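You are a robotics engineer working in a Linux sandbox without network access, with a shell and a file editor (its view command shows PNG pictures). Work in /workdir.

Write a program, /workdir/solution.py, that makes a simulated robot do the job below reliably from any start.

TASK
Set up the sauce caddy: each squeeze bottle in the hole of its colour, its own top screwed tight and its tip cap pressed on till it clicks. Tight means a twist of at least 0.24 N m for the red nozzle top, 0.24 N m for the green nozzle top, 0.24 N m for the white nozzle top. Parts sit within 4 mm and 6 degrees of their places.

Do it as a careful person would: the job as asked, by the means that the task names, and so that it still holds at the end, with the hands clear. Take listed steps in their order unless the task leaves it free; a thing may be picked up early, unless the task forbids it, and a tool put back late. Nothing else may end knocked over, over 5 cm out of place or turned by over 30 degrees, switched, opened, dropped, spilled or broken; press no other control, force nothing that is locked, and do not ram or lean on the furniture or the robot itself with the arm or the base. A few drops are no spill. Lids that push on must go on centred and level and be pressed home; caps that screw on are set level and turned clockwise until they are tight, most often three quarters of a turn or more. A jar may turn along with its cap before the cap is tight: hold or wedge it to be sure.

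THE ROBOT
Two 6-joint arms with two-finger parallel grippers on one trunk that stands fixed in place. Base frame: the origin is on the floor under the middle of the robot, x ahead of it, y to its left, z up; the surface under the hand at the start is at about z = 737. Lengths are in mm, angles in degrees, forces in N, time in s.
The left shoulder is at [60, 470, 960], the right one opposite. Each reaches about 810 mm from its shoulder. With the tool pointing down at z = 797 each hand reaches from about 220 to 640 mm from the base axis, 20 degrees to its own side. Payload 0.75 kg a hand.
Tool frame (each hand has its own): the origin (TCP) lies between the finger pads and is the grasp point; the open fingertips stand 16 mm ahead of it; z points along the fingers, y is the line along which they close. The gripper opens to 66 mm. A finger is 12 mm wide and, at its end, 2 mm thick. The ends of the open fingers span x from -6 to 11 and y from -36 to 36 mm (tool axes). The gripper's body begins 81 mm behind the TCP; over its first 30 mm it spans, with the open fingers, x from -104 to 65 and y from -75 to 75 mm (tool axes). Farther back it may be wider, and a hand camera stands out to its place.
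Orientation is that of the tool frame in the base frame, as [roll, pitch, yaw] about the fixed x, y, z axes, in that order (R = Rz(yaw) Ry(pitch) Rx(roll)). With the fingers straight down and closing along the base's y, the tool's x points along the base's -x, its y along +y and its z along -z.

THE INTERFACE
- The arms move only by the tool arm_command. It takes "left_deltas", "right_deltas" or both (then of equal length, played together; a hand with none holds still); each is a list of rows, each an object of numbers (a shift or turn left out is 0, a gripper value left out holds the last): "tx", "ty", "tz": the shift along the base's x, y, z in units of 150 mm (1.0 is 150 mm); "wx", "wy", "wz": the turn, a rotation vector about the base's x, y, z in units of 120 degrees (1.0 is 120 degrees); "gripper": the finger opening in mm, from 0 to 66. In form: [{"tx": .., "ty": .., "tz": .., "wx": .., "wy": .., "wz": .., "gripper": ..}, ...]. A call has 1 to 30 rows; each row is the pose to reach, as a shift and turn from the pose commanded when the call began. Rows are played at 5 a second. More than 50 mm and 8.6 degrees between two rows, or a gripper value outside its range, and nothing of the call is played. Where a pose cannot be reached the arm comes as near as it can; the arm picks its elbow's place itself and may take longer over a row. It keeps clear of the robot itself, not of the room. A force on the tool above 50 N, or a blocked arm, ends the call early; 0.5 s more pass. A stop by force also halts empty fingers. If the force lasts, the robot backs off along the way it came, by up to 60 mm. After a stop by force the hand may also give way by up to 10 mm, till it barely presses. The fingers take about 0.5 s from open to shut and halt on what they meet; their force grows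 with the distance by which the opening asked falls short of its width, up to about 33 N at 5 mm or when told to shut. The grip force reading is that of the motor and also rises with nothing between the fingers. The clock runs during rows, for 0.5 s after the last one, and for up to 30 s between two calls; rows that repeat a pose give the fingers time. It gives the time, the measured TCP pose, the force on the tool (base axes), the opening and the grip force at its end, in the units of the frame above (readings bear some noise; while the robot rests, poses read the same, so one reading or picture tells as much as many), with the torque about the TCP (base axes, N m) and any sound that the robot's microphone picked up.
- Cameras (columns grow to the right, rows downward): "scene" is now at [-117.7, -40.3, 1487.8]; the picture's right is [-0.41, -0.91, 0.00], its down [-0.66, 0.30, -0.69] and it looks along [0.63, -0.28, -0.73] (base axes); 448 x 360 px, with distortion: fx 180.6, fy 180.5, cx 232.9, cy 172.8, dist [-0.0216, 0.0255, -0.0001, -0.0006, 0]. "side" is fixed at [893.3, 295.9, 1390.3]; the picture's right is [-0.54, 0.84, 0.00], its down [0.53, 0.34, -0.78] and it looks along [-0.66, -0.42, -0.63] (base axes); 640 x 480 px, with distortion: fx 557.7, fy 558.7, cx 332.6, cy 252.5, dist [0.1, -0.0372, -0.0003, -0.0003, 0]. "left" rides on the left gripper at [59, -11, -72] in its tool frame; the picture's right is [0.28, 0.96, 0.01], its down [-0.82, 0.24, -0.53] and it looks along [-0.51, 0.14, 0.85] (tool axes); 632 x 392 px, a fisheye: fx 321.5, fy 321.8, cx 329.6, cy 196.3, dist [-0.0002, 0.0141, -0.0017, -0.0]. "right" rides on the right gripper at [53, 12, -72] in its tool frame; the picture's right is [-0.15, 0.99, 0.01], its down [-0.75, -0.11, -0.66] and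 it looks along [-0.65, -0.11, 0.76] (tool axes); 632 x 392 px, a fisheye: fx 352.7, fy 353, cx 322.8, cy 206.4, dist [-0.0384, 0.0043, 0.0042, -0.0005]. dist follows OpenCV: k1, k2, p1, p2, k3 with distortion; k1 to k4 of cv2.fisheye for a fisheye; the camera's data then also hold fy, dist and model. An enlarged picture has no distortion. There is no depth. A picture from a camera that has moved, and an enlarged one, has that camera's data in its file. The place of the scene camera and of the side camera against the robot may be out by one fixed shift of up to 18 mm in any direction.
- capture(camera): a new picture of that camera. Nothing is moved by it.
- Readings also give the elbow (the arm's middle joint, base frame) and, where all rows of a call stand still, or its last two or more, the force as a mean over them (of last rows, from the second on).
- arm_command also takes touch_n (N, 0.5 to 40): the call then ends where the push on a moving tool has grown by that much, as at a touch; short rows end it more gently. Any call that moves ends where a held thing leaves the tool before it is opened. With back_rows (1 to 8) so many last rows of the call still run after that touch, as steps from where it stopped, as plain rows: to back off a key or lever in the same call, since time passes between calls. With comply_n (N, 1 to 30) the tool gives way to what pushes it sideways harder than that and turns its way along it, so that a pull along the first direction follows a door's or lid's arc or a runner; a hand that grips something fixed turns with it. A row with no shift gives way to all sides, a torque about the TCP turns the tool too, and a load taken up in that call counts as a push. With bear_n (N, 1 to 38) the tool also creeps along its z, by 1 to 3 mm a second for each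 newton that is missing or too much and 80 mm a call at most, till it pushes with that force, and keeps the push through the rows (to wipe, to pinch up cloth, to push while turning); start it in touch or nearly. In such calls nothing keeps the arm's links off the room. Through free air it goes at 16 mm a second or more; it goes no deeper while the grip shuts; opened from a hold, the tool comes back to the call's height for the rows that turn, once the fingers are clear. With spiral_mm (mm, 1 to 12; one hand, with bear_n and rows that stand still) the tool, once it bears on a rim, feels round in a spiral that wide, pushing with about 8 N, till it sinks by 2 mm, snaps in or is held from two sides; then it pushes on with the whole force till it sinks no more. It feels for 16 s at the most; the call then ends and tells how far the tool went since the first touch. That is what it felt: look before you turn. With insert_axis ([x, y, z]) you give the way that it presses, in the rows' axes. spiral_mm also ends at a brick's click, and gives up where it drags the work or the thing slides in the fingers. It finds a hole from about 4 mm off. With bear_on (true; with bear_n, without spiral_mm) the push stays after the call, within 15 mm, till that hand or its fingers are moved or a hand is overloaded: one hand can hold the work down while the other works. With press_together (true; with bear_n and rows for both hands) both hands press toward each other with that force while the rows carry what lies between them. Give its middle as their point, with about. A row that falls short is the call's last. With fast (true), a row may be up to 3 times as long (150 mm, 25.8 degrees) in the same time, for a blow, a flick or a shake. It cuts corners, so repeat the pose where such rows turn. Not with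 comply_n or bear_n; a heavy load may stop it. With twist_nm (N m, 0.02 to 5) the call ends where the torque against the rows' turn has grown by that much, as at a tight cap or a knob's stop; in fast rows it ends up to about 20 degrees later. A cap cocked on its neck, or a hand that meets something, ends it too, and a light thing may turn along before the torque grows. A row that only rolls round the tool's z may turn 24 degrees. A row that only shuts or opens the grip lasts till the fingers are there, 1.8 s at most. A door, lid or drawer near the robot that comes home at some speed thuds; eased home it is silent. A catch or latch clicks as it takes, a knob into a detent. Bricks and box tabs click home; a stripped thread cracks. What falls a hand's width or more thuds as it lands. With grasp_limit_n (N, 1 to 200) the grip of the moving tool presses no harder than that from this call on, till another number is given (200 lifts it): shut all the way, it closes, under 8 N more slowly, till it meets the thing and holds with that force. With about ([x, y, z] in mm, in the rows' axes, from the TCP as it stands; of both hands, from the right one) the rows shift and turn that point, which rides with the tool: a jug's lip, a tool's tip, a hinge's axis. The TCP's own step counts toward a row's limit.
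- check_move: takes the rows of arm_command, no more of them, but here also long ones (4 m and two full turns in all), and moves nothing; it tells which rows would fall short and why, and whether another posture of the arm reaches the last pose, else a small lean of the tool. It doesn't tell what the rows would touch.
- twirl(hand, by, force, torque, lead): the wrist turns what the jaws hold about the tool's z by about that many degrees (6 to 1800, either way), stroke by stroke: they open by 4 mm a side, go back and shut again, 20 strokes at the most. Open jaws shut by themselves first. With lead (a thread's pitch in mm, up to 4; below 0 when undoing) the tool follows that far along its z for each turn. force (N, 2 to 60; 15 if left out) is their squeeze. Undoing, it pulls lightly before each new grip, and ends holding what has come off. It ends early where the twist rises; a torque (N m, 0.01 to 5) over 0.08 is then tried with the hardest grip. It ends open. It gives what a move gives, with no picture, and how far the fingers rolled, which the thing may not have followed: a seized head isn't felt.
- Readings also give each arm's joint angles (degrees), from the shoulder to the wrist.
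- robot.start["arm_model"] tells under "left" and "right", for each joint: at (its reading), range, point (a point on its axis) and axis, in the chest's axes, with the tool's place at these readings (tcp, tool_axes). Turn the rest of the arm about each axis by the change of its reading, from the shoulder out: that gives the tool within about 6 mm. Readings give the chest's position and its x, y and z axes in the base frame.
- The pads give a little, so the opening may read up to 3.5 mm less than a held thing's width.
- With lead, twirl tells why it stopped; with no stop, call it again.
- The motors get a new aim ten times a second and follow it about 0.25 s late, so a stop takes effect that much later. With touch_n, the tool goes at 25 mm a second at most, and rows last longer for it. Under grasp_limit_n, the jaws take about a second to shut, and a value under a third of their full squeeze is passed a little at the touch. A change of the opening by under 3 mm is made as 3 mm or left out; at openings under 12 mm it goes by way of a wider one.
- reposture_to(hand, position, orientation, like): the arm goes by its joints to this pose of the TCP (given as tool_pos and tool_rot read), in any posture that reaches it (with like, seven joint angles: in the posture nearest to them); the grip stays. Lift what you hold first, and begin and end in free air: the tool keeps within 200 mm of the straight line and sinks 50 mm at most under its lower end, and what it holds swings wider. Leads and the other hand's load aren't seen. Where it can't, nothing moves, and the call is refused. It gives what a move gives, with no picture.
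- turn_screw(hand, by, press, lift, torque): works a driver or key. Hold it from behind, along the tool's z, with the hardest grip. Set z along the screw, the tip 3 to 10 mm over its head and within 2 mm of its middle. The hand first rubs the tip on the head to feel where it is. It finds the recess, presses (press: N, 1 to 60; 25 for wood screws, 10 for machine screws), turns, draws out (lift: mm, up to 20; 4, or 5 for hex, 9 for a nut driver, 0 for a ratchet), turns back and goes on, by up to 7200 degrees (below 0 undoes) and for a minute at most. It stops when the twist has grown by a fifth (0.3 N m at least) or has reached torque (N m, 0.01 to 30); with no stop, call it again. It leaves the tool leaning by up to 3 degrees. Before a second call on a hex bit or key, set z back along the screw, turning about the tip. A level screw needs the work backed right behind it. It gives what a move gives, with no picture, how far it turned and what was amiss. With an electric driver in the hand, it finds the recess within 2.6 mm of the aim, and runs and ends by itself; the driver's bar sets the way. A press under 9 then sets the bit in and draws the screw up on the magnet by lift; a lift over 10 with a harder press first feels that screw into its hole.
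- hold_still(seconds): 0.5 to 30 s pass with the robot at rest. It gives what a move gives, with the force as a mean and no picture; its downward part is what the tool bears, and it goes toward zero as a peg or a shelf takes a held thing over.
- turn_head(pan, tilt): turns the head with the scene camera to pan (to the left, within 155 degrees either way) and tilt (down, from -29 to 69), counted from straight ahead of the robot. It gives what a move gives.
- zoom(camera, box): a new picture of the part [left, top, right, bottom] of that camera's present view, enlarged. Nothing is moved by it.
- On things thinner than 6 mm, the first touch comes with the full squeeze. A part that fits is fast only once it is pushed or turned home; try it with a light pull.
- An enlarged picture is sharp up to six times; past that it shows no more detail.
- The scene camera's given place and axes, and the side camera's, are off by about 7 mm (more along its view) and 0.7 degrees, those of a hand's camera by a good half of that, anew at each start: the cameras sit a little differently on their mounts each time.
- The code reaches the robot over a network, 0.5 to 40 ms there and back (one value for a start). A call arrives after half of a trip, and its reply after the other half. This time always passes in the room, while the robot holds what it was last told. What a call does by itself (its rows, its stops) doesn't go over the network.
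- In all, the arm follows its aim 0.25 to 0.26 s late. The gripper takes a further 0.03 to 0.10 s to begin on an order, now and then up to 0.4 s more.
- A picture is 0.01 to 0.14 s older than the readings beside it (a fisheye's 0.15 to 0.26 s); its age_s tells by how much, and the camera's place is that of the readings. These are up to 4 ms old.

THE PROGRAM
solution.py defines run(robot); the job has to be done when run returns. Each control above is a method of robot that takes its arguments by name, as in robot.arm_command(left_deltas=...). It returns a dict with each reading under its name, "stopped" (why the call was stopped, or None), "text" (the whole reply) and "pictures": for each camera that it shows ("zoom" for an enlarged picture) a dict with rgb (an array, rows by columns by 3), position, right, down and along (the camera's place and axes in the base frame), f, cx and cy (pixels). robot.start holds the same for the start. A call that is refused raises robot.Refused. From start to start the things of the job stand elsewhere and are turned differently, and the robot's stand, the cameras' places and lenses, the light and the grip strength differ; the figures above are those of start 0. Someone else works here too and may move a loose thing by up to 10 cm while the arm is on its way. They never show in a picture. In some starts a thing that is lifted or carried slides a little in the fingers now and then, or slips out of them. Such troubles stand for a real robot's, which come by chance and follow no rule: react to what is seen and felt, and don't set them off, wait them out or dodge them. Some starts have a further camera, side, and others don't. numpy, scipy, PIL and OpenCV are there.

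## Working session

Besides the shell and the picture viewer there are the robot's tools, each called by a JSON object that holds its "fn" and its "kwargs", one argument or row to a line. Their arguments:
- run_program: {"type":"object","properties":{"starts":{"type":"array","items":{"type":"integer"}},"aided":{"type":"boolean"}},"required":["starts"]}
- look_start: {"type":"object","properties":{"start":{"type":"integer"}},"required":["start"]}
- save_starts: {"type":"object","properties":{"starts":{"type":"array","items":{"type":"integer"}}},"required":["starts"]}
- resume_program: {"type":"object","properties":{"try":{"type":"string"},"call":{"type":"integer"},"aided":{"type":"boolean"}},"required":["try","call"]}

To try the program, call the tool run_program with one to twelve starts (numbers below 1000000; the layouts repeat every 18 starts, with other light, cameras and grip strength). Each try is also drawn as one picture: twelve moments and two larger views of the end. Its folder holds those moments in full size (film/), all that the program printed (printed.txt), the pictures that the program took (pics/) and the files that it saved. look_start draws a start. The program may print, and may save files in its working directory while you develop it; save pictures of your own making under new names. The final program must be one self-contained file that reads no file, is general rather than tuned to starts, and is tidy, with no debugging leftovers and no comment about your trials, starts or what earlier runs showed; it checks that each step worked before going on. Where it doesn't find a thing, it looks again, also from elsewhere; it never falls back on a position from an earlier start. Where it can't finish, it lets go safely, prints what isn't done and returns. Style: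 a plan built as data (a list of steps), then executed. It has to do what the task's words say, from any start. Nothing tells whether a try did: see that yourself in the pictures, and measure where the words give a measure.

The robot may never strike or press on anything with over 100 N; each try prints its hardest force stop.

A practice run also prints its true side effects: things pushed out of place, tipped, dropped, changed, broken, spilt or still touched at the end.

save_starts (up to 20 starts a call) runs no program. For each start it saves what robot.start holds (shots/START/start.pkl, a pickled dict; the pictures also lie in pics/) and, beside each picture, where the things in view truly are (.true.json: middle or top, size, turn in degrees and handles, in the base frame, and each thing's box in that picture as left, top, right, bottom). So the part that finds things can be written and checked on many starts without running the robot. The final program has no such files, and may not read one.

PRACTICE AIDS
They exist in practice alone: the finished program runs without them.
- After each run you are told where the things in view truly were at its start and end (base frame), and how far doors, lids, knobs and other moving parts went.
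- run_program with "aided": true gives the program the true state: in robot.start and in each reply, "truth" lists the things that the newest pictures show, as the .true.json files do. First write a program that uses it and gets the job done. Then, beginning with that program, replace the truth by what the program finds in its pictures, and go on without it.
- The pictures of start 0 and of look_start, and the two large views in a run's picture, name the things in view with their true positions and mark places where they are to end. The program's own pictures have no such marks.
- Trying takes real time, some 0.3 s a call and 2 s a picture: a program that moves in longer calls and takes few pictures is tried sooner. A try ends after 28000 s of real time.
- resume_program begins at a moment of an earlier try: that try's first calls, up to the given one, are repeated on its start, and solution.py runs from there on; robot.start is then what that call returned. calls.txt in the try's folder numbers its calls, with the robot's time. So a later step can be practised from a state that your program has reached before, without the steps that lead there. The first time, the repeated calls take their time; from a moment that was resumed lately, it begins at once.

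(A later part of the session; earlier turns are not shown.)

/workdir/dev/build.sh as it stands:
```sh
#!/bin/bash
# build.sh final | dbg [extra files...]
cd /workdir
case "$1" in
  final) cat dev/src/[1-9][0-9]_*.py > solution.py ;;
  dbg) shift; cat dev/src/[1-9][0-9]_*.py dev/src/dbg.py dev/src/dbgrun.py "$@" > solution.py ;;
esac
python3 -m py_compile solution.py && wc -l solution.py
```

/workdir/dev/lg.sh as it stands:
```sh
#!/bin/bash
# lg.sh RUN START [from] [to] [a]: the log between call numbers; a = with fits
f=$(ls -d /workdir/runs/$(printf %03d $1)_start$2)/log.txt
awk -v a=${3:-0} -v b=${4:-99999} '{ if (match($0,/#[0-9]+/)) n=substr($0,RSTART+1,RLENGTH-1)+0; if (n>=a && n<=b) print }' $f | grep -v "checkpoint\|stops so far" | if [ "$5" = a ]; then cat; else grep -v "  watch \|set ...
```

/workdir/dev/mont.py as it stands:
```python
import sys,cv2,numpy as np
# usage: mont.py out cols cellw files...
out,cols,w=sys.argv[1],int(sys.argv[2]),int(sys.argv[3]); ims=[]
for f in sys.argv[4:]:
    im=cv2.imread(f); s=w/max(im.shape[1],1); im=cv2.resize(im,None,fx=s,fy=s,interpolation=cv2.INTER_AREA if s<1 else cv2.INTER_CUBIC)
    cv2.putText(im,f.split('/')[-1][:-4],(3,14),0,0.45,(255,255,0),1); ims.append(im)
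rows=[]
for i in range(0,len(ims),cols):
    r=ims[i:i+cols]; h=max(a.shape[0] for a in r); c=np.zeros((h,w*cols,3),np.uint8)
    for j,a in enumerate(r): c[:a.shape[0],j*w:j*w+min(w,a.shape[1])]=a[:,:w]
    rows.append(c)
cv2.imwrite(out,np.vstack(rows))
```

```bash
cd /workdir && cat dev/t4.py; dev/lg.sh 45 84 731 740 a | cut -c1-170; grep -n "inspect -> red cap\|red cap" runs/045_start84/log.txt | head -20 | cut -c1-170; dev/lg.sh 45 85 862 900 a | cut -c1-170; grep "white bottle" runs/045_start85/log.txt | head -12 | cut -c1-170; ls runs/045_start85/v16[1-4]*
```

```text
"""t4.py RUN START 'name part' [mm]: when a thing truly moved"""
import sys; exec(open('/workdir/dev/util.py').read())
L=load(sys.argv[1],sys.argv[2],False); last=None; th=float(sys.argv[4]) if len(sys.argv)>4 else 3
d=glob.glob(f'/workdir/runs/{int(sys.argv[1]):03d}_start{sys.argv[2]}')[0]; off=len(open(d+'/calls.txt').readlines())-(len(L)-1); j=0
for i,(n,kw,r) in enumerate(L):
    for t in r.get('truth') or []:
        if sys.argv[3] in t['name'] and 'centre' in t:
            if last is None or norm(np.subtract(t['centre'],last))>th: print('#%d-%d'%(j+off,i+off),n,[k for k in kw if 'deltas' in k],t['centre'],t['yaw'],t.get('tilt')); last=t['centre']
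            j=i
 #731 t1050 sits_on -> True red top [0. -0.2 119.7] lean 0.4 (<123.0)
== #731 t1050 set the red cap on
 #731 t1050 take red cap right c39 q[18. 49. 72. 0. 59. 104.] tilt 0
 #735 t1067 travel -> right [18. 45. 71. 0. 64. 104.]
 watch 3 1.1s cc:81/80 gb:74/78 wb:- wt:63/61 rc:15/60 wc:61/56
== #738 t1067 trouble: the red cap is not where it should be
19:    v008 #10 scene red cap ok 0.59 n106 s0.4 moved [ 1.  -0.1 -1.5 -1.4 -1.2 -0.6] d868 0.2s
20:  #10 t10 seek -> red cap 0.59 ('face of the board', array([347., -28., 754.]), 'err [ 10.4 -15.8   4. ] tilt 90/90.0')
66:    v026 #72 scene red cap ok 0.61 n110 s0.4 moved [ 0.4 -0.  -0.6  2.  -0.2  0.6] d867 0.2s
73:    v029 #79 right red cap ok 0.66 n128 s2.1 moved [-0.  -0.   0.1  0.8  1.3  0. ] d169 0.3s
74:  #79 t126 inspect -> red cap [344. -20. 751.] ax [-0.69  0.73  0.02]
365:  #491 t702 shift red cap
366:  #491 t702 take red cap right c32 q[ 58.  51.  68.   1.  61. -76.] tilt 1
369:    v096 #499 right red cap ok 0.70 n118 s1.4 moved [ 0.8  0.9  1.  -0.7 -0.8 -0.4] d117 0.2s
371:    v097 #501 right red cap ok 0.70 n118 s0.2 moved [ 0.  -0.   0.3 -0.  -0.   0. ] d88 0.2s
375:    v098 #509 right red cap ok 0.69 n79 s0.7 moved [-0.8 -0.9  0.3  1.3 -1.3  0.5] d85 0.2s
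377:  #509 t754 check_hold -> red cap slid 1.6 mid [ 3.9 -0.1 10.4] ax [-1.    0.01 -0.  ] w12.9
380:    v099 #516 right red cap ok 0.67 n79 s0.2 moved [-0.  -0.1  0.2  0.   0.  -0.2] d85 0.2s
382:  #516 t760 check_hold -> red cap slid 0.4 mid [ 4.  -0.1 10.3] ax [-1.    0.01 -0.  ] w12.9
384:  #518 t765 let_go red cap at [ 117.9 -312.8    8.2] lean 90.0 q[ 19.  49.  71.   4.  61. -70.]
385:    v100 #520 right red cap ok 0.74 n118 s0.7 moved [-0.4 -0.9 -0.9 -0.1  1.9 -0.4] d85 0.3s
387:    v101 #522 right red cap ok 0.66 n120 s1.5 moved [-0.4 -0.5 -2.2 -0.   1.6 -0.3] d120 0.3s
495:== #731 t1050 set the red cap on
497:  #731 t1050 take red cap right c39 q[ 18.  49.  72.   0.  59. 104.] tilt 0
500:== #738 t1067 trouble: the red cap is not where it should be
501:    v126 #746 scene red cap ok 0.77 n87 s0.2 moved [-1.  -0.2  0.4 -0.5  0.2 -2.3] d1081 0.2s
 v161 #862 right white cap ok 0.66 n118 s1.9 moved [-0.5 -0.2 0.9 2.1 0.9 0. ] d169 0.3s
 #862 t1140 inspect -> white cap [570. -238. 749.] ax [0.56 0.83 0.01]
== #862 t1140 stand the white bottle at a work place
 #862 t1140 take white bottle left c10 q[-39. 29. 101. 31. 80. 37.] tilt 41
 #863 t1152 travel -> right [9. -21. 97. 0. 103. -1.]
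 watch 3 1.5s cc:83/83 rb:76/82 gb:78/77 wb:60/60 wt:66/68 wc:52/60
 #868 t1160 travel -> left [-42. 27. 93. 29. 90. 40.]
 watch 3 1.5s cc:82/83 rb:76/82 gb:78/77 wb:62/60 wt:66/68 wc:52/60
 v162 #872 left white bottle FAIL 0.70 n216 s6.1 moved [3.7 2.9 -9.4 -0.6 -0.1 1.7] d182 0.3s
 err [-9.2 -1.6 9.8] tilt 0/0.7
 v163 #873 left white bottle FAIL 0.46 n216 s-1.0 moved [3.5 3.2 -10. -0.5 -0. -11.4] d183 0.4s
 err [-9.2 -1.6 9.8] tilt 0/0.7
== #873 t1160 trouble: the white bottle is not where it should be
 v164 #881 scene white bottle ok 0.66 n136 s1.6 moved [0.8 0.2 -0.4 1.1 0.2 -3. ] d929 0.3s
 #881 t1163 seek -> white bottle 0.56 ('face of the board', array([400., 337., 809.]), 'err [-1.3 3.4 0. ] tilt 0/0.6')
 #884 t1174 travel -> left [-9. -21. 97. -0. 103. 1.]
 watch 3 1.3s cc:82/83 rb:76/82 gb:78/77 wb:63/65 wt:66/68 wc:52/60
 v165 #895 scene caddy ok 0.84 n243 s1.0 moved [1.3 0.2 -0. 0.1 0.3 -0.1] d976 0.2s
 v166 #895 scene red bottle ok 0.79 n304 s1.5 moved [1.3 -0.5 0.1 0.4 0.4 0.9] d990 0.6s
 v167 #895 scene green bottle ok 0.77 n302 s0.7 moved [-0.2 0.3 -0. 0.4 0.3 0.8] d967 0.6s
 v168 #895 scene white bottle ok 0.65 n212 s1.0 moved [1.9 0.9 -1.8 0.6 0.2 -3. ] d929 0.2s
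 #895 t1176 seek -> white bottle 0.64 ('face of the board', array([399., 337., 809.]), 'err [-2.3 3.1 0. ] tilt 0/0.4')
 v169 #895 scene white top ok 0.69 n202 s0.1 moved [0.2 -0.2 -0.4 0.1 0.1 0. ] d937 0.2s
 v170 #895 scene white cap ok 0.53 n128 s0.6 moved [-1.1 -0.4 0. -0.1 0.1 -0.1] d1047 0.1s
== #895 t1176 stand the white bottle at a work place
 #895 t1176 take white bottle left c10 q[-38. 30. 101. 31. 79. 38.] tilt 40
 #897 t1192 travel -> left [-41. 28. 93. 29. 88. 40.]
 watch 3 1.6s cc:83/82 rb:77/79 gb:78/77 wb:65/64 wt:66/69 wc:52/52
    v004 #10 scene white bottle ok 0.61 n212 s1.8 moved [ 5.8  3.7 -6.7  1.1  0.1  0. ] d921 0.2s
  #10 t10 seek -> white bottle 0.59 ('face of the board', array([393., 335., 812.]), 'err [-7.7  0.7  3.2] tilt 0/0.6')
    v022 #80 scene white bottle ok 0.61 n212 s0.8 moved [ 3.6  2.4 -4.7  0.1 -0.1  3.1] d921 0.2s
    v138 #766 scene white bottle ok 0.61 n212 s0.6 moved [ 2.5  1.7 -3.3  0.1 -0.1  3. ] d919 0.3s
== #862 t1140 stand the white bottle at a work place
  #862 t1140 take white bottle left c10 q[-39.  29. 101.  31.  80.  37.] tilt 41
    v162 #872 left white bottle FAIL 0.70 n216 s6.1 moved [ 3.7  2.9 -9.4 -0.6 -0.1  1.7] d182 0.3s
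    v163 #873 left white bottle FAIL 0.46 n216 s-1.0 moved [  3.5   3.2 -10.   -0.5  -0.  -11.4] d183 0.4s
== #873 t1160 trouble: the white bottle is not where it should be
    v164 #881 scene white bottle ok 0.66 n136 s1.6 moved [ 0.8  0.2 -0.4  1.1  0.2 -3. ] d929 0.3s
  #881 t1163 seek -> white bottle 0.56 ('face of the board', array([400., 337., 809.]), 'err [-1.3  3.4  0. ] tilt 0/0.6')
    v168 #895 scene white bottle ok 0.65 n212 s1.0 moved [ 1.9  0.9 -1.8  0.6  0.2 -3. ] d929 0.2s
runs/045_start85/v161.jpg
runs/045_start85/v162.jpg
runs/045_start85/v163.jpg
runs/045_start85/v164.jpg
```

```bash
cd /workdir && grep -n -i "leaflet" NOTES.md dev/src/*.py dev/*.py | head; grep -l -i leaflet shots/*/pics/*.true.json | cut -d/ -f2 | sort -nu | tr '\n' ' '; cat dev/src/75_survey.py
```

```text
dev/src/75_survey.py:62:        """Sets up the table, the board and the space behind it, where the leaflet may stand."""
0 4 6 10 15 17 

# ---------------------------------------------------------------- keeping track of the things

Kit = namedtuple("Kit", "bottle top cap")
HOLE_DEPTH = CADDY.PLATE - CADDY.FLOOR
TABLE_HUE = np.array([1.04, 1, 0.92])  # a warm grey, to which the scene camera is balanced
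LIKELY, FAIR, SURE = 0.22, 0.37, 0.45  # merits of a find
# heights on its base: where a part meets it, where it rests and where it is home; how near it must be set
Joint = namedtuple("Joint", "mouth rest home slack")
JOINTS = {TOP: Joint(132.0, 125.5, 119.5, 0.8), CAP: Joint(47.0, 37.2, 35.7, 0.5)}


class Surveyor(Planner):
    """Finds the things, first from afar and then from near."""

    def __init__(self, robot):
        super().__init__(robot)
        self.board, self.caddy, self.holes, self.missed = None, Thing("caddy", CADDY), {}, set()
        self.kits = {colour: Kit(Thing(f"{colour} bottle", BOTTLE, colour), Thing(f"{colour} top", TOP, colour),
                                 Thing(f"{colour} cap", CAP, colour)) for colour in COLOURS}
        self.things = [self.caddy] + [thing for things in zip(*self.kits.values()) for thing in things]

    def middle(self, thing):
        return self.pose(thing)(thing.shape.middle)

    def nearest_arm(self, point):
        return min(self.arms, key=lambda arm: norm(point - arm.shoulder))

    def hole(self, bottle):
        return self.pose(self.caddy) @ Pose(self.holes[bottle.colour])

    def in_hole(self, bottle, height):
        """Whether a bottle stands in its hole with its foot at most that high over the plate."""
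        pose = self.hole(bottle).inv @ self.pose(bottle)
        return norm(pose.p[:2]) < 5 and angle(pose.axis, Z) < 6 and pose.p[2] < height

    def stowed(self, bottle):
        return bottle.known and not isinstance(bottle.parent, Arm) and self.in_hole(bottle, 5 - HOLE_DEPTH)

    def panorama(self, pan=0.0, tilt=52.0):
        self.call("turn_head", pan=pan, tilt=tilt)
        self.head = View(self.robot.capture(camera="scene")["pictures"]["scene"])
        table = self.head.sample(self.head.rgb, level_grid(self.pose(self.floor), 340, 640, 10)) + 1.0
        self.balance = np.clip(np.median(TABLE_HUE * table[..., 1:2] / table, (0, 1)), 0.8, 1.25)
        points = np.array(list(product((320, 570), (-390, 0, 390), [self.pose(self.floor).p[2] + 20])))
        return View.stitched([self.picture(None, point, 0.25 * norm(point - self.head.eye)) for point in points])

    def survey(self, pan=0.0):
        """Looks at everything with the scene camera, and seeks afresh what has left its place."""
        view = self.panorama(pan)
        if self.board is None:
            self.furnish(view)
        while self.missed:
            self.missed.pop().known = False
        for thing in self.things:
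            if not thing.fastened and not (thing.known and self.confirm(view, thing)):
                self.seek(view, thing, SURE if thing.known or thing.losses > 1 else LIKELY)
        self.furnish(view)

    def furnish(self, view):
        """Sets up the table, the board and the space behind it, where the leaflet may stand."""
        view.pose, floor = self.camera(view.arm), self.pose(self.floor)
        board = find_board(view, floor.p[2]) or self.board
        if board is None:
            raise Trouble("the board is not in sight")
        self.board = board = floor @ Pose((floor.inv(board.p)) * [1, 1, 0], rz(heading(board.R[:, 0])))
        self.furniture = [Solid(board, (-2000, -230, -100), (2000, 1000, -BOARD[2] - 5)),
                          Solid(board, (-BOARD[0], -BOARD[1], -50), (*BOARD[:2], -5))]
        back = board @ Pose([0, BOARD[1] + 20, -BOARD[2]], axis_turn(1, 2, -20))
        walls = [Solid(back, (x, 0, 0), (x + 70, 200, 300)) for x in range(-350, 350, 70)]
        self.furniture += [wall for wall in walls
                           if all(wall.distance(self.middle(thing)) > 20 for thing in self.things if thing.known)]

    def confirm(self, view, thing, **options):
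        """Whether a wide picture shows a thing where it should be."""
        view.pose = self.camera(view.arm)
        part = view.part(self.middle(thing), self.figure(thing).reach + 40)
        self.unsettle(thing, [1, 1, 0.1], [0.1, 0.1, 0.5])
        fit = part and self.check(part, thing, **options)
        if fit and not view.arm:
            view.pose = self.camera(None)
            score = min(fit.score, self.spot(view, thing, self.pose(thing)) or 1)
            thing.clarity = score * (score > SURE)
        return fit

    def spot(self, view, thing, pose):
        """How well a wide picture shows a thing at a pose; None if it would be mostly hidden there."""
        shape, covers = self.figure(thing), self.covers(thing, view.arm)
        part, contour = view.part(pose(shape.middle), shape.reach + 20), shape.contour(pose, view.eye)
        if part and part.shows(part.trace(contour, covers)[1]).sum() > np.clip(0.6 * len(contour.points), 45, 130):
            return locate(part, shape, thing.colour, pose, np.diag([9, 9, 9, 2, 2, 2]), covers).score

    def watch(self):
        """Makes sure with the scene camera that nothing has been moved."""
        views, gone = [], []
        for thing in self.things:
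            if thing.clarity and thing.parent in (self.floor, self.caddy) and self.caddy not in gone:
                hull = self.pose(thing)(thing.shape.hull)
                views += [view for view in views if view.shows(view.project(hull), 10).all()][:1] \
                    or [self.picture(None, self.middle(thing), 240)]
                share = 0.5 if thing.shape in JOINTS else 0.7
                if (self.spot(views[-1], thing, self.pose(thing)) or 1) < share * thing.clarity:
                    gone.append(thing)
        if gone:
            self.lose(*gone)

    def travel(self, arm, goal):
        super().travel(arm, goal)
        self.watch()

    def seats(self, part):
        """Where else than on the board a part may be, as (parent, pose on it)."""
        bottle, top, _ = self.kits[part.colour]
        if part is bottle:
            return [(self.caddy, Pose(hole - HOLE_DEPTH * Z)) for hole in CADDY.HOLES if self.caddy.known]
        possible = bottle.known and (part is top or top.fastened)
        return [(bottle if part is top else top, Pose(JOINTS[part.shape].rest * Z))] * possible

    def seek(self, view, thing, least):
        """Looks for a thing all over a wide picture, and takes a find of more than the least merit; gives the merit."""
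        view.pose = self.camera(view.arm)
        merit, parent, pose, spread = self.best_caddy(view) if thing is self.caddy else self.best_part(view, thing)
        if merit > least:
            pose, thing.inspected = self.pose(parent).inv @ pose, False
            thing.doubtful = merit < SURE and parent is self.floor
            self.place(thing, parent, pose, spread)
            if not self.confirm(view, thing, least=0.3, spread=4):
                self.place(thing, parent, pose, np.minimum(spread, [8, 8, 8, 20, 20, 20]))
        return merit

    def best_caddy(self, view):
        """The best find of the caddy, as (merit, parent, pose, spread)."""
        parts = [(part.shape, self.relative(part, self.caddy)) for part in self.things[1:]
                 if part.known and self.carried(part, self.caddy) and self.stowed(self.kits[part.colour].bottle)]
        fit = find_caddy(view, Joined(CADDY, parts), self.board, self.holes and self.pose(self.caddy))
        if fit.score < 0.58:
            return 0, None, None, None
        self.holes = self.holes or dict(zip(label_colours(view, fit.pose), CADDY.HOLES))
        middle = view.on_plane(view.project(fit.pose(CADDY.middle)), self.board.p[2] + CADDY.PLATE)
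        pose = Pose(middle - CADDY.middle, rz(heading(fit.pose.R[:, 0])))
        return fit.score, self.floor, pose, [40, 40, 0.5, 0.1, 0.1, 4]

    def best_part(self, view, part):
        """The best find of a part, on a seat or lying about, as (merit, parent, pose, spread)."""
        finds = [(0, None, None, None)]
        for base, seat in self.seats(part):
            pose = self.pose(base) @ seat
            if view.sample(view.colour(part.colour), pose(part.shape.hull)).mean() > 0.2:
                finds.append((3 * ((self.spot(view, part, pose) or 0) - 0.42), base, pose, [1] * 6))
        others = [(other.shape, self.pose(other)) for other in self.things
                  if other.known and not self.carried(other, part) and (other.shape, part.shape) != (CADDY, BOTTLE)]
        fingers = [(Fingers(arm.opening), self.pose(arm)) for arm in self.arms if arm is view.arm]
        for leans, weight in zip(RESTS[part.shape], (1, 0.85)):
            if max(find[0] for find in finds) < (0.5 if part.shape is BOTTLE else FAIR):
                merit, fit = find_part(view, self.figure(part), part.colour, leans, self.board, others, fingers)
                finds += [(weight * merit, self.floor, *self.rest_of(view, part.shape, fit.pose))] if fit else []
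        return max(finds, key=lambda find: find[0])

    def rest_of(self, view, shape, seen):
        """How a part that was seen from afar lies on what is below it, and how surely."""
        R, middle = settled(shape, seen.axis), seen(shape.middle)
        for _ in range(3):
            pose = resting(shape, R, support(self.board, middle, 0.7 * shape.radius))
            middle = view.on_plane(view.project(seen(shape.middle)), pose(shape.middle)[2])
        if -14 < (np.abs(self.board.inv(middle)[:2]) - BOARD[:2]).max() < 10 + shape.radius:
            return pose, [40, 40, 5, 8, 8, 20]
        return pose, [40, 40, 0.4, 0.5, 0.5, 20]

    def face(self, arm, point, distances, headings, rolls, clear):
        """Takes an arm's camera to where it sees a point; gives whether it could."""
        ahead, candidates = heading(point - arm.shoulder), []
        for far, off, roll, tilt in product(distances, headings, rolls, range(0, 70, 10)):
            R = pointing(ahead + off, tilt, roll)
            cost = tilt / 10 + abs(off - headings[0]) / 10 + (far - distances[0]) / 20
            candidates.append((cost, [Pose(point - R @ (arm.mount.p + far * unit([-0.4, 0, 1])), R)]))
        way = self.choose(arm, candidates, self.obstacles(arm), 66, clear, near=self.posture(arm))
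        if way:
            self.travel(arm, way[1][0])
        return bool(way)

    def calibrate(self, arm):
        """Learns an arm's errors from its own fingers and from views of the caddy."""
        self.make_room(arm)
        self.grip(arm, 40)
        seen, fingers = 0, False
        for off, roll in (0, 180), (-35, -80), (35, 80), (0, 0), (-20, 130), (20, -130):
            headings = off, off - 15, off + 15
            if seen < 3 and self.face(arm, self.middle(self.caddy), (280, 340, 400), headings, [roll], 45):
                seen += bool(self.sight(arm, self.caddy))
                fingers = fingers or self.sight_fingers(arm)
        if seen < 2:
            self.caddy.known = False
            raise Trouble(f"the {arm.side} camera doesn't find the caddy")

    def search(self, thing):
        """Looks for a thing from above, place by place, with the hands' cameras."""
        merit = LIKELY
        for along in sorted((-300, -100, 100, 300), reverse=thing.shape is not BOTTLE):
            point = self.board([along, 0, 0])
            arm = self.nearest_arm(point)
            self.make_room(arm)
            if self.face(arm, point, (330, 380), (0, -30, 30), (0, 180), 45):
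                merit = max(merit, self.seek(self.picture(arm), thing, merit))
            if merit > SURE:
                break
        if not thing.known:
            raise Trouble(f"the {thing.name} is nowhere to be seen")

    def inspect(self, thing):
        """Finds from near how a part lies, and for a cap which of its ends is open."""
        arm = self.nearest_arm(self.middle(thing))
        self.make_room(arm)
        self.grip(arm, 66)
        if not self.face(arm, self.middle(thing), (170, 210, 260), (0, -30, 30, -60, 60), (0, 180), 25):
            raise Trouble(f"the {thing.name} is out of reach")
        shape = self.figure(thing)
        view = self.picture(arm, self.middle(thing), shape.reach + 15)
        usual, rare = (find_near(view, shape, thing.colour, self.middle(thing), leans, self.covers(thing, arm))
                       for leans in RESTS[thing.shape])
        fit = rare if rare.score > usual.score + 0.05 else usual
        for pose, spread in self.rest_of(view, thing.shape, fit.pose), (fit.pose, [3] * 6):
            self.place(thing, self.floor, self.pose(self.floor).inv @ pose, np.minimum(spread, 5))
            if self.check(view, thing, least=max(0.47, 0.85 * fit.score)):
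                thing.inspected, thing.doubtful = True, False
                return
        self.lose(thing)

    def find_again(self, arm, thing, shift=(1.5, 1.5, 0.5), tilt=1.0):
        """Measures a thing that should not have moved much."""
        for slack in 1, 4:
            self.unsettle(thing, np.multiply(slack, shift), slack * tilt)
            if self.sight(arm, thing):
                return
        self.lose(thing)

    def find_whole(self, arm, part, slack):
        """Measures a bottle, which may have shifted and leant, by one of its parts."""
        bottle = self.kits[part.colour].bottle
        for factor in 1, 5:
            self.unsettle(bottle, factor * slack * (1 - Z / 2), factor * slack)
            self.unsettle(part, 0.3 * (factor - 1), factor - 1)
            if self.sight(arm, part):
                return
        self.lose(part)

    def miss(self, thing):
        """Marks a thing to be sought afresh; till then its last place is kept clear."""
        thing = self.kits[thing.colour].bottle if thing.fastened else thing
        thing.clarity, thing.losses = 0.0, thing.losses + 1
        self.missed.add(thing)

    def lose(self, *things):
        for thing in things:
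            self.miss(thing)
        raise Trouble(f"the {things[0].name} is not where it should be")
```

View /workdir/runs/045_start78/film.png

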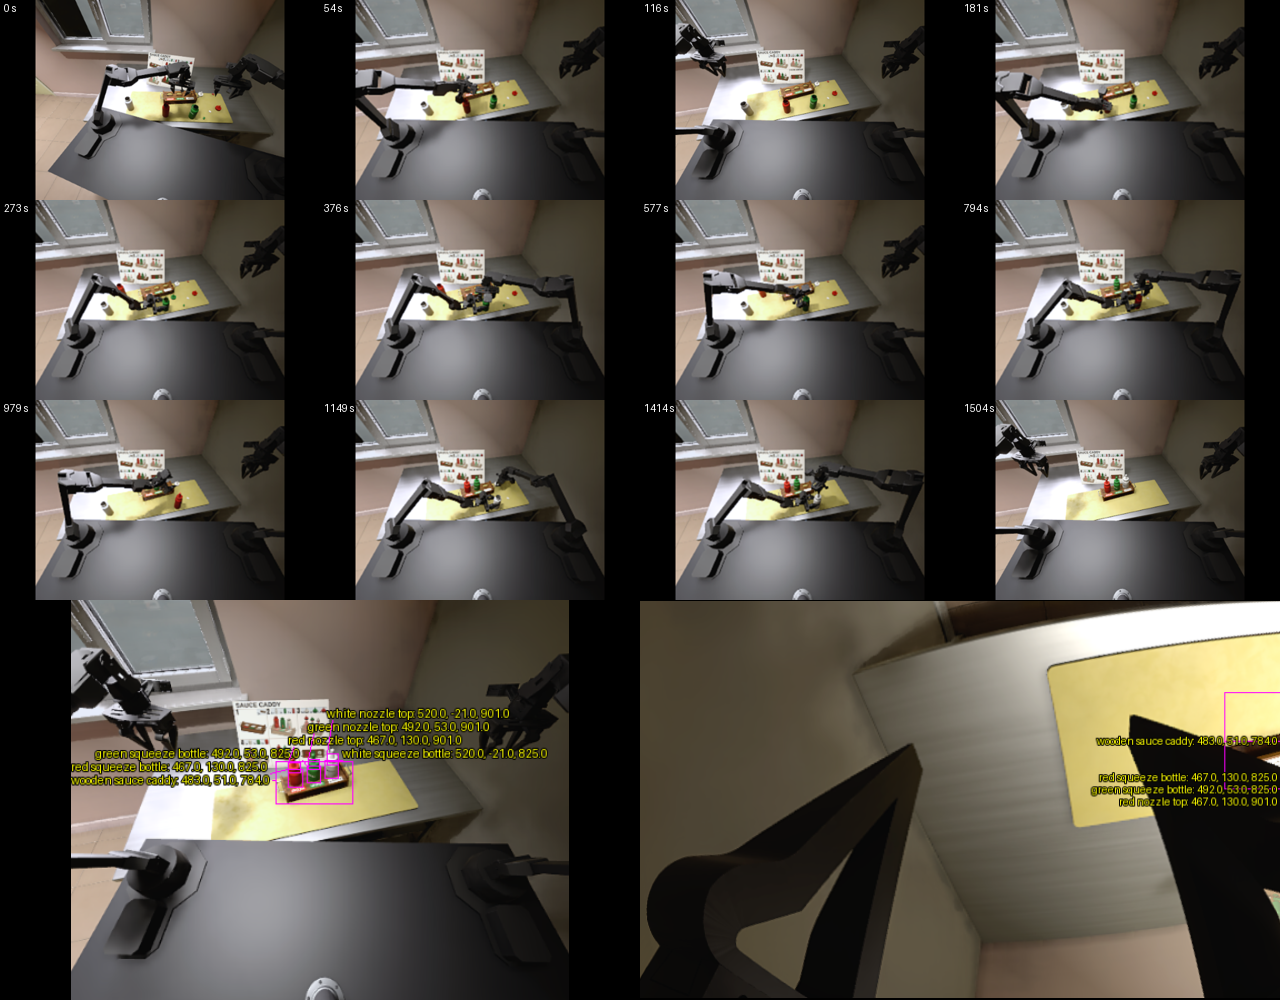

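```bash
cd /workdir && ls runs/045_start78/pics | head -30; python3 dev/mont.py /tmp/m.png 3 520 $(ls runs/045_start78/pics/*zoom*.{png,jpg} 2>/dev/null | head -6)
```

```text
000_left.json
000_left.png
000_right.json
000_right.png
000_scene.json
000_scene.png
000_side.json
000_side.png
006_scene.json
006_scene.png
007_zoom.json
007_zoom.png
008_zoom.json
008_zoom.png
009_zoom.json
009_zoom.png
010_zoom.json
010_zoom.png
011_zoom.json
011_zoom.png
012_zoom.json
012_zoom.png
018_zoom.json
018_zoom.png
019_zoom.json
019_zoom.png
020_zoom.json
020_zoom.png
021_zoom.json
021_zoom.png
```

View /tmp/m.png

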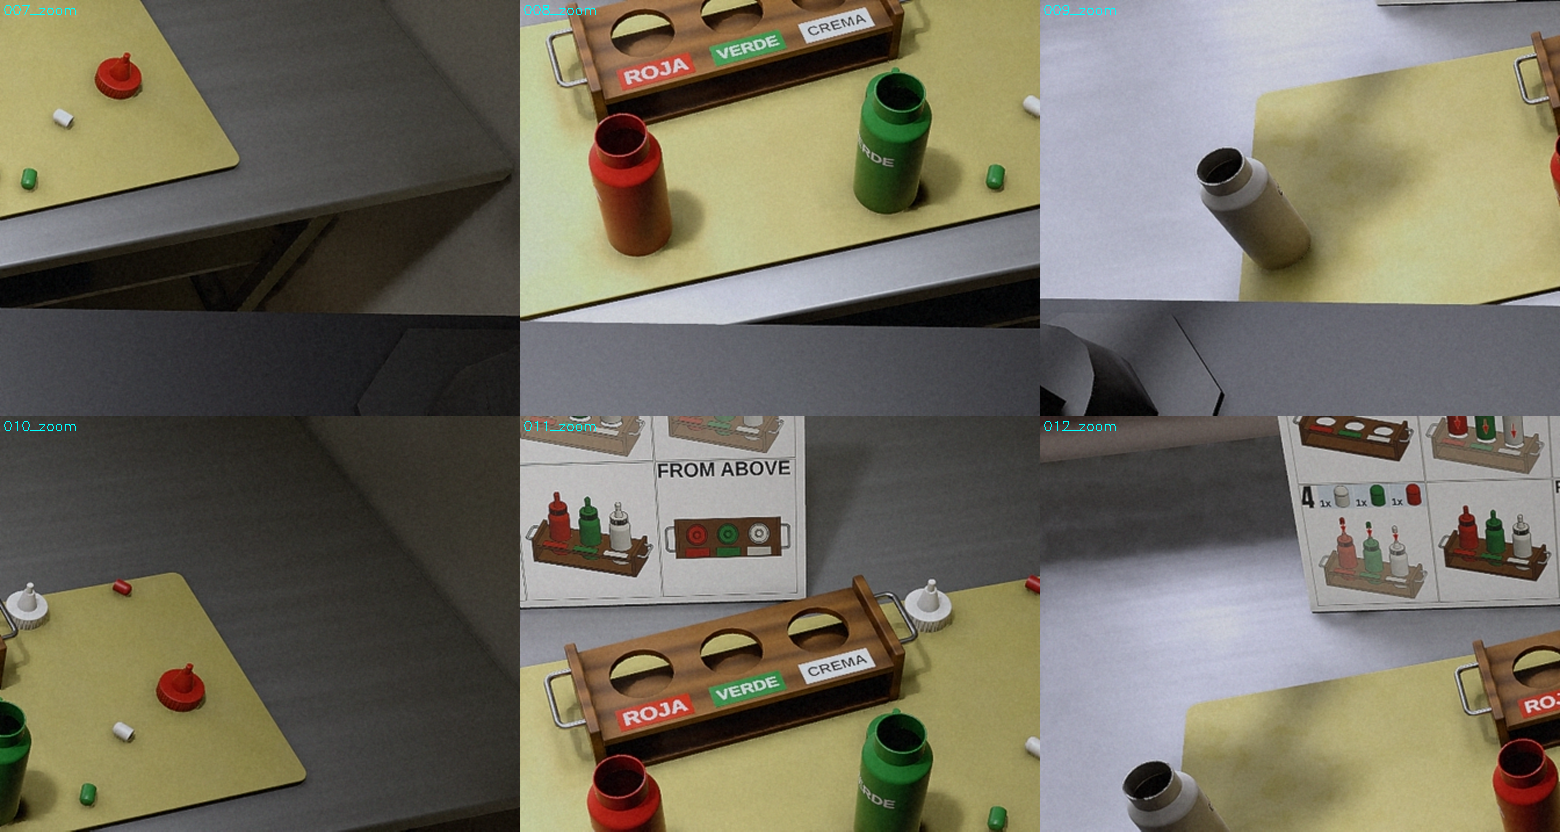

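```bash
cd /workdir && dev/build.sh final && awk 'length>120' solution.py | wc -l; grep -n -i -E "truth|debug|dbg|open\(|pickle|imwrite|start [0-9]|run [0-9]|TODO" solution.py; grep -n "print(" solution.py; python3 -m pyflakes solution.py 2>&1 | head; rm -rf dev/src_046; cp -r dev/src dev/src_046; cp solution.py dev/solution_046.py; for r in runs/0[0-2]* runs/03[0-9]*; do case $r in runs/023*) ;; *) rm -rf $r/pics;; esac; done; du -sh runs; head -30 solution.py
```

```text
2378 solution.py
0
2348:        print("trouble:", trouble)
2361:        print(step.title)
2372:        print("not done: nothing was moved, since the work was not found")
2378:    print("not done: " + "; ".join(undone) if undone else "all three bottles stand in the caddy, closed and capped")
python3.13: No module named pyflakes
14G	runs
import math
from collections import Counter, namedtuple
from contextlib import contextmanager, suppress
from functools import partial
from itertools import groupby, permutations, product

import cv2
import numpy as np


# ---------------------------------------------------------------- geometry (mm, degrees)

X, Y, Z = np.eye(3)


def norm(v):
    return float(np.linalg.norm(v))


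def unit(v):
    v = np.asarray(v, float)
    return v / (np.linalg.norm(v, axis=-1, keepdims=True) + 1e-12)


def wrap(angle):
    return (angle + 180.0) % 360.0 - 180.0


def heading(v):
    return math.degrees(math.atan2(v[1], v[0]))
```

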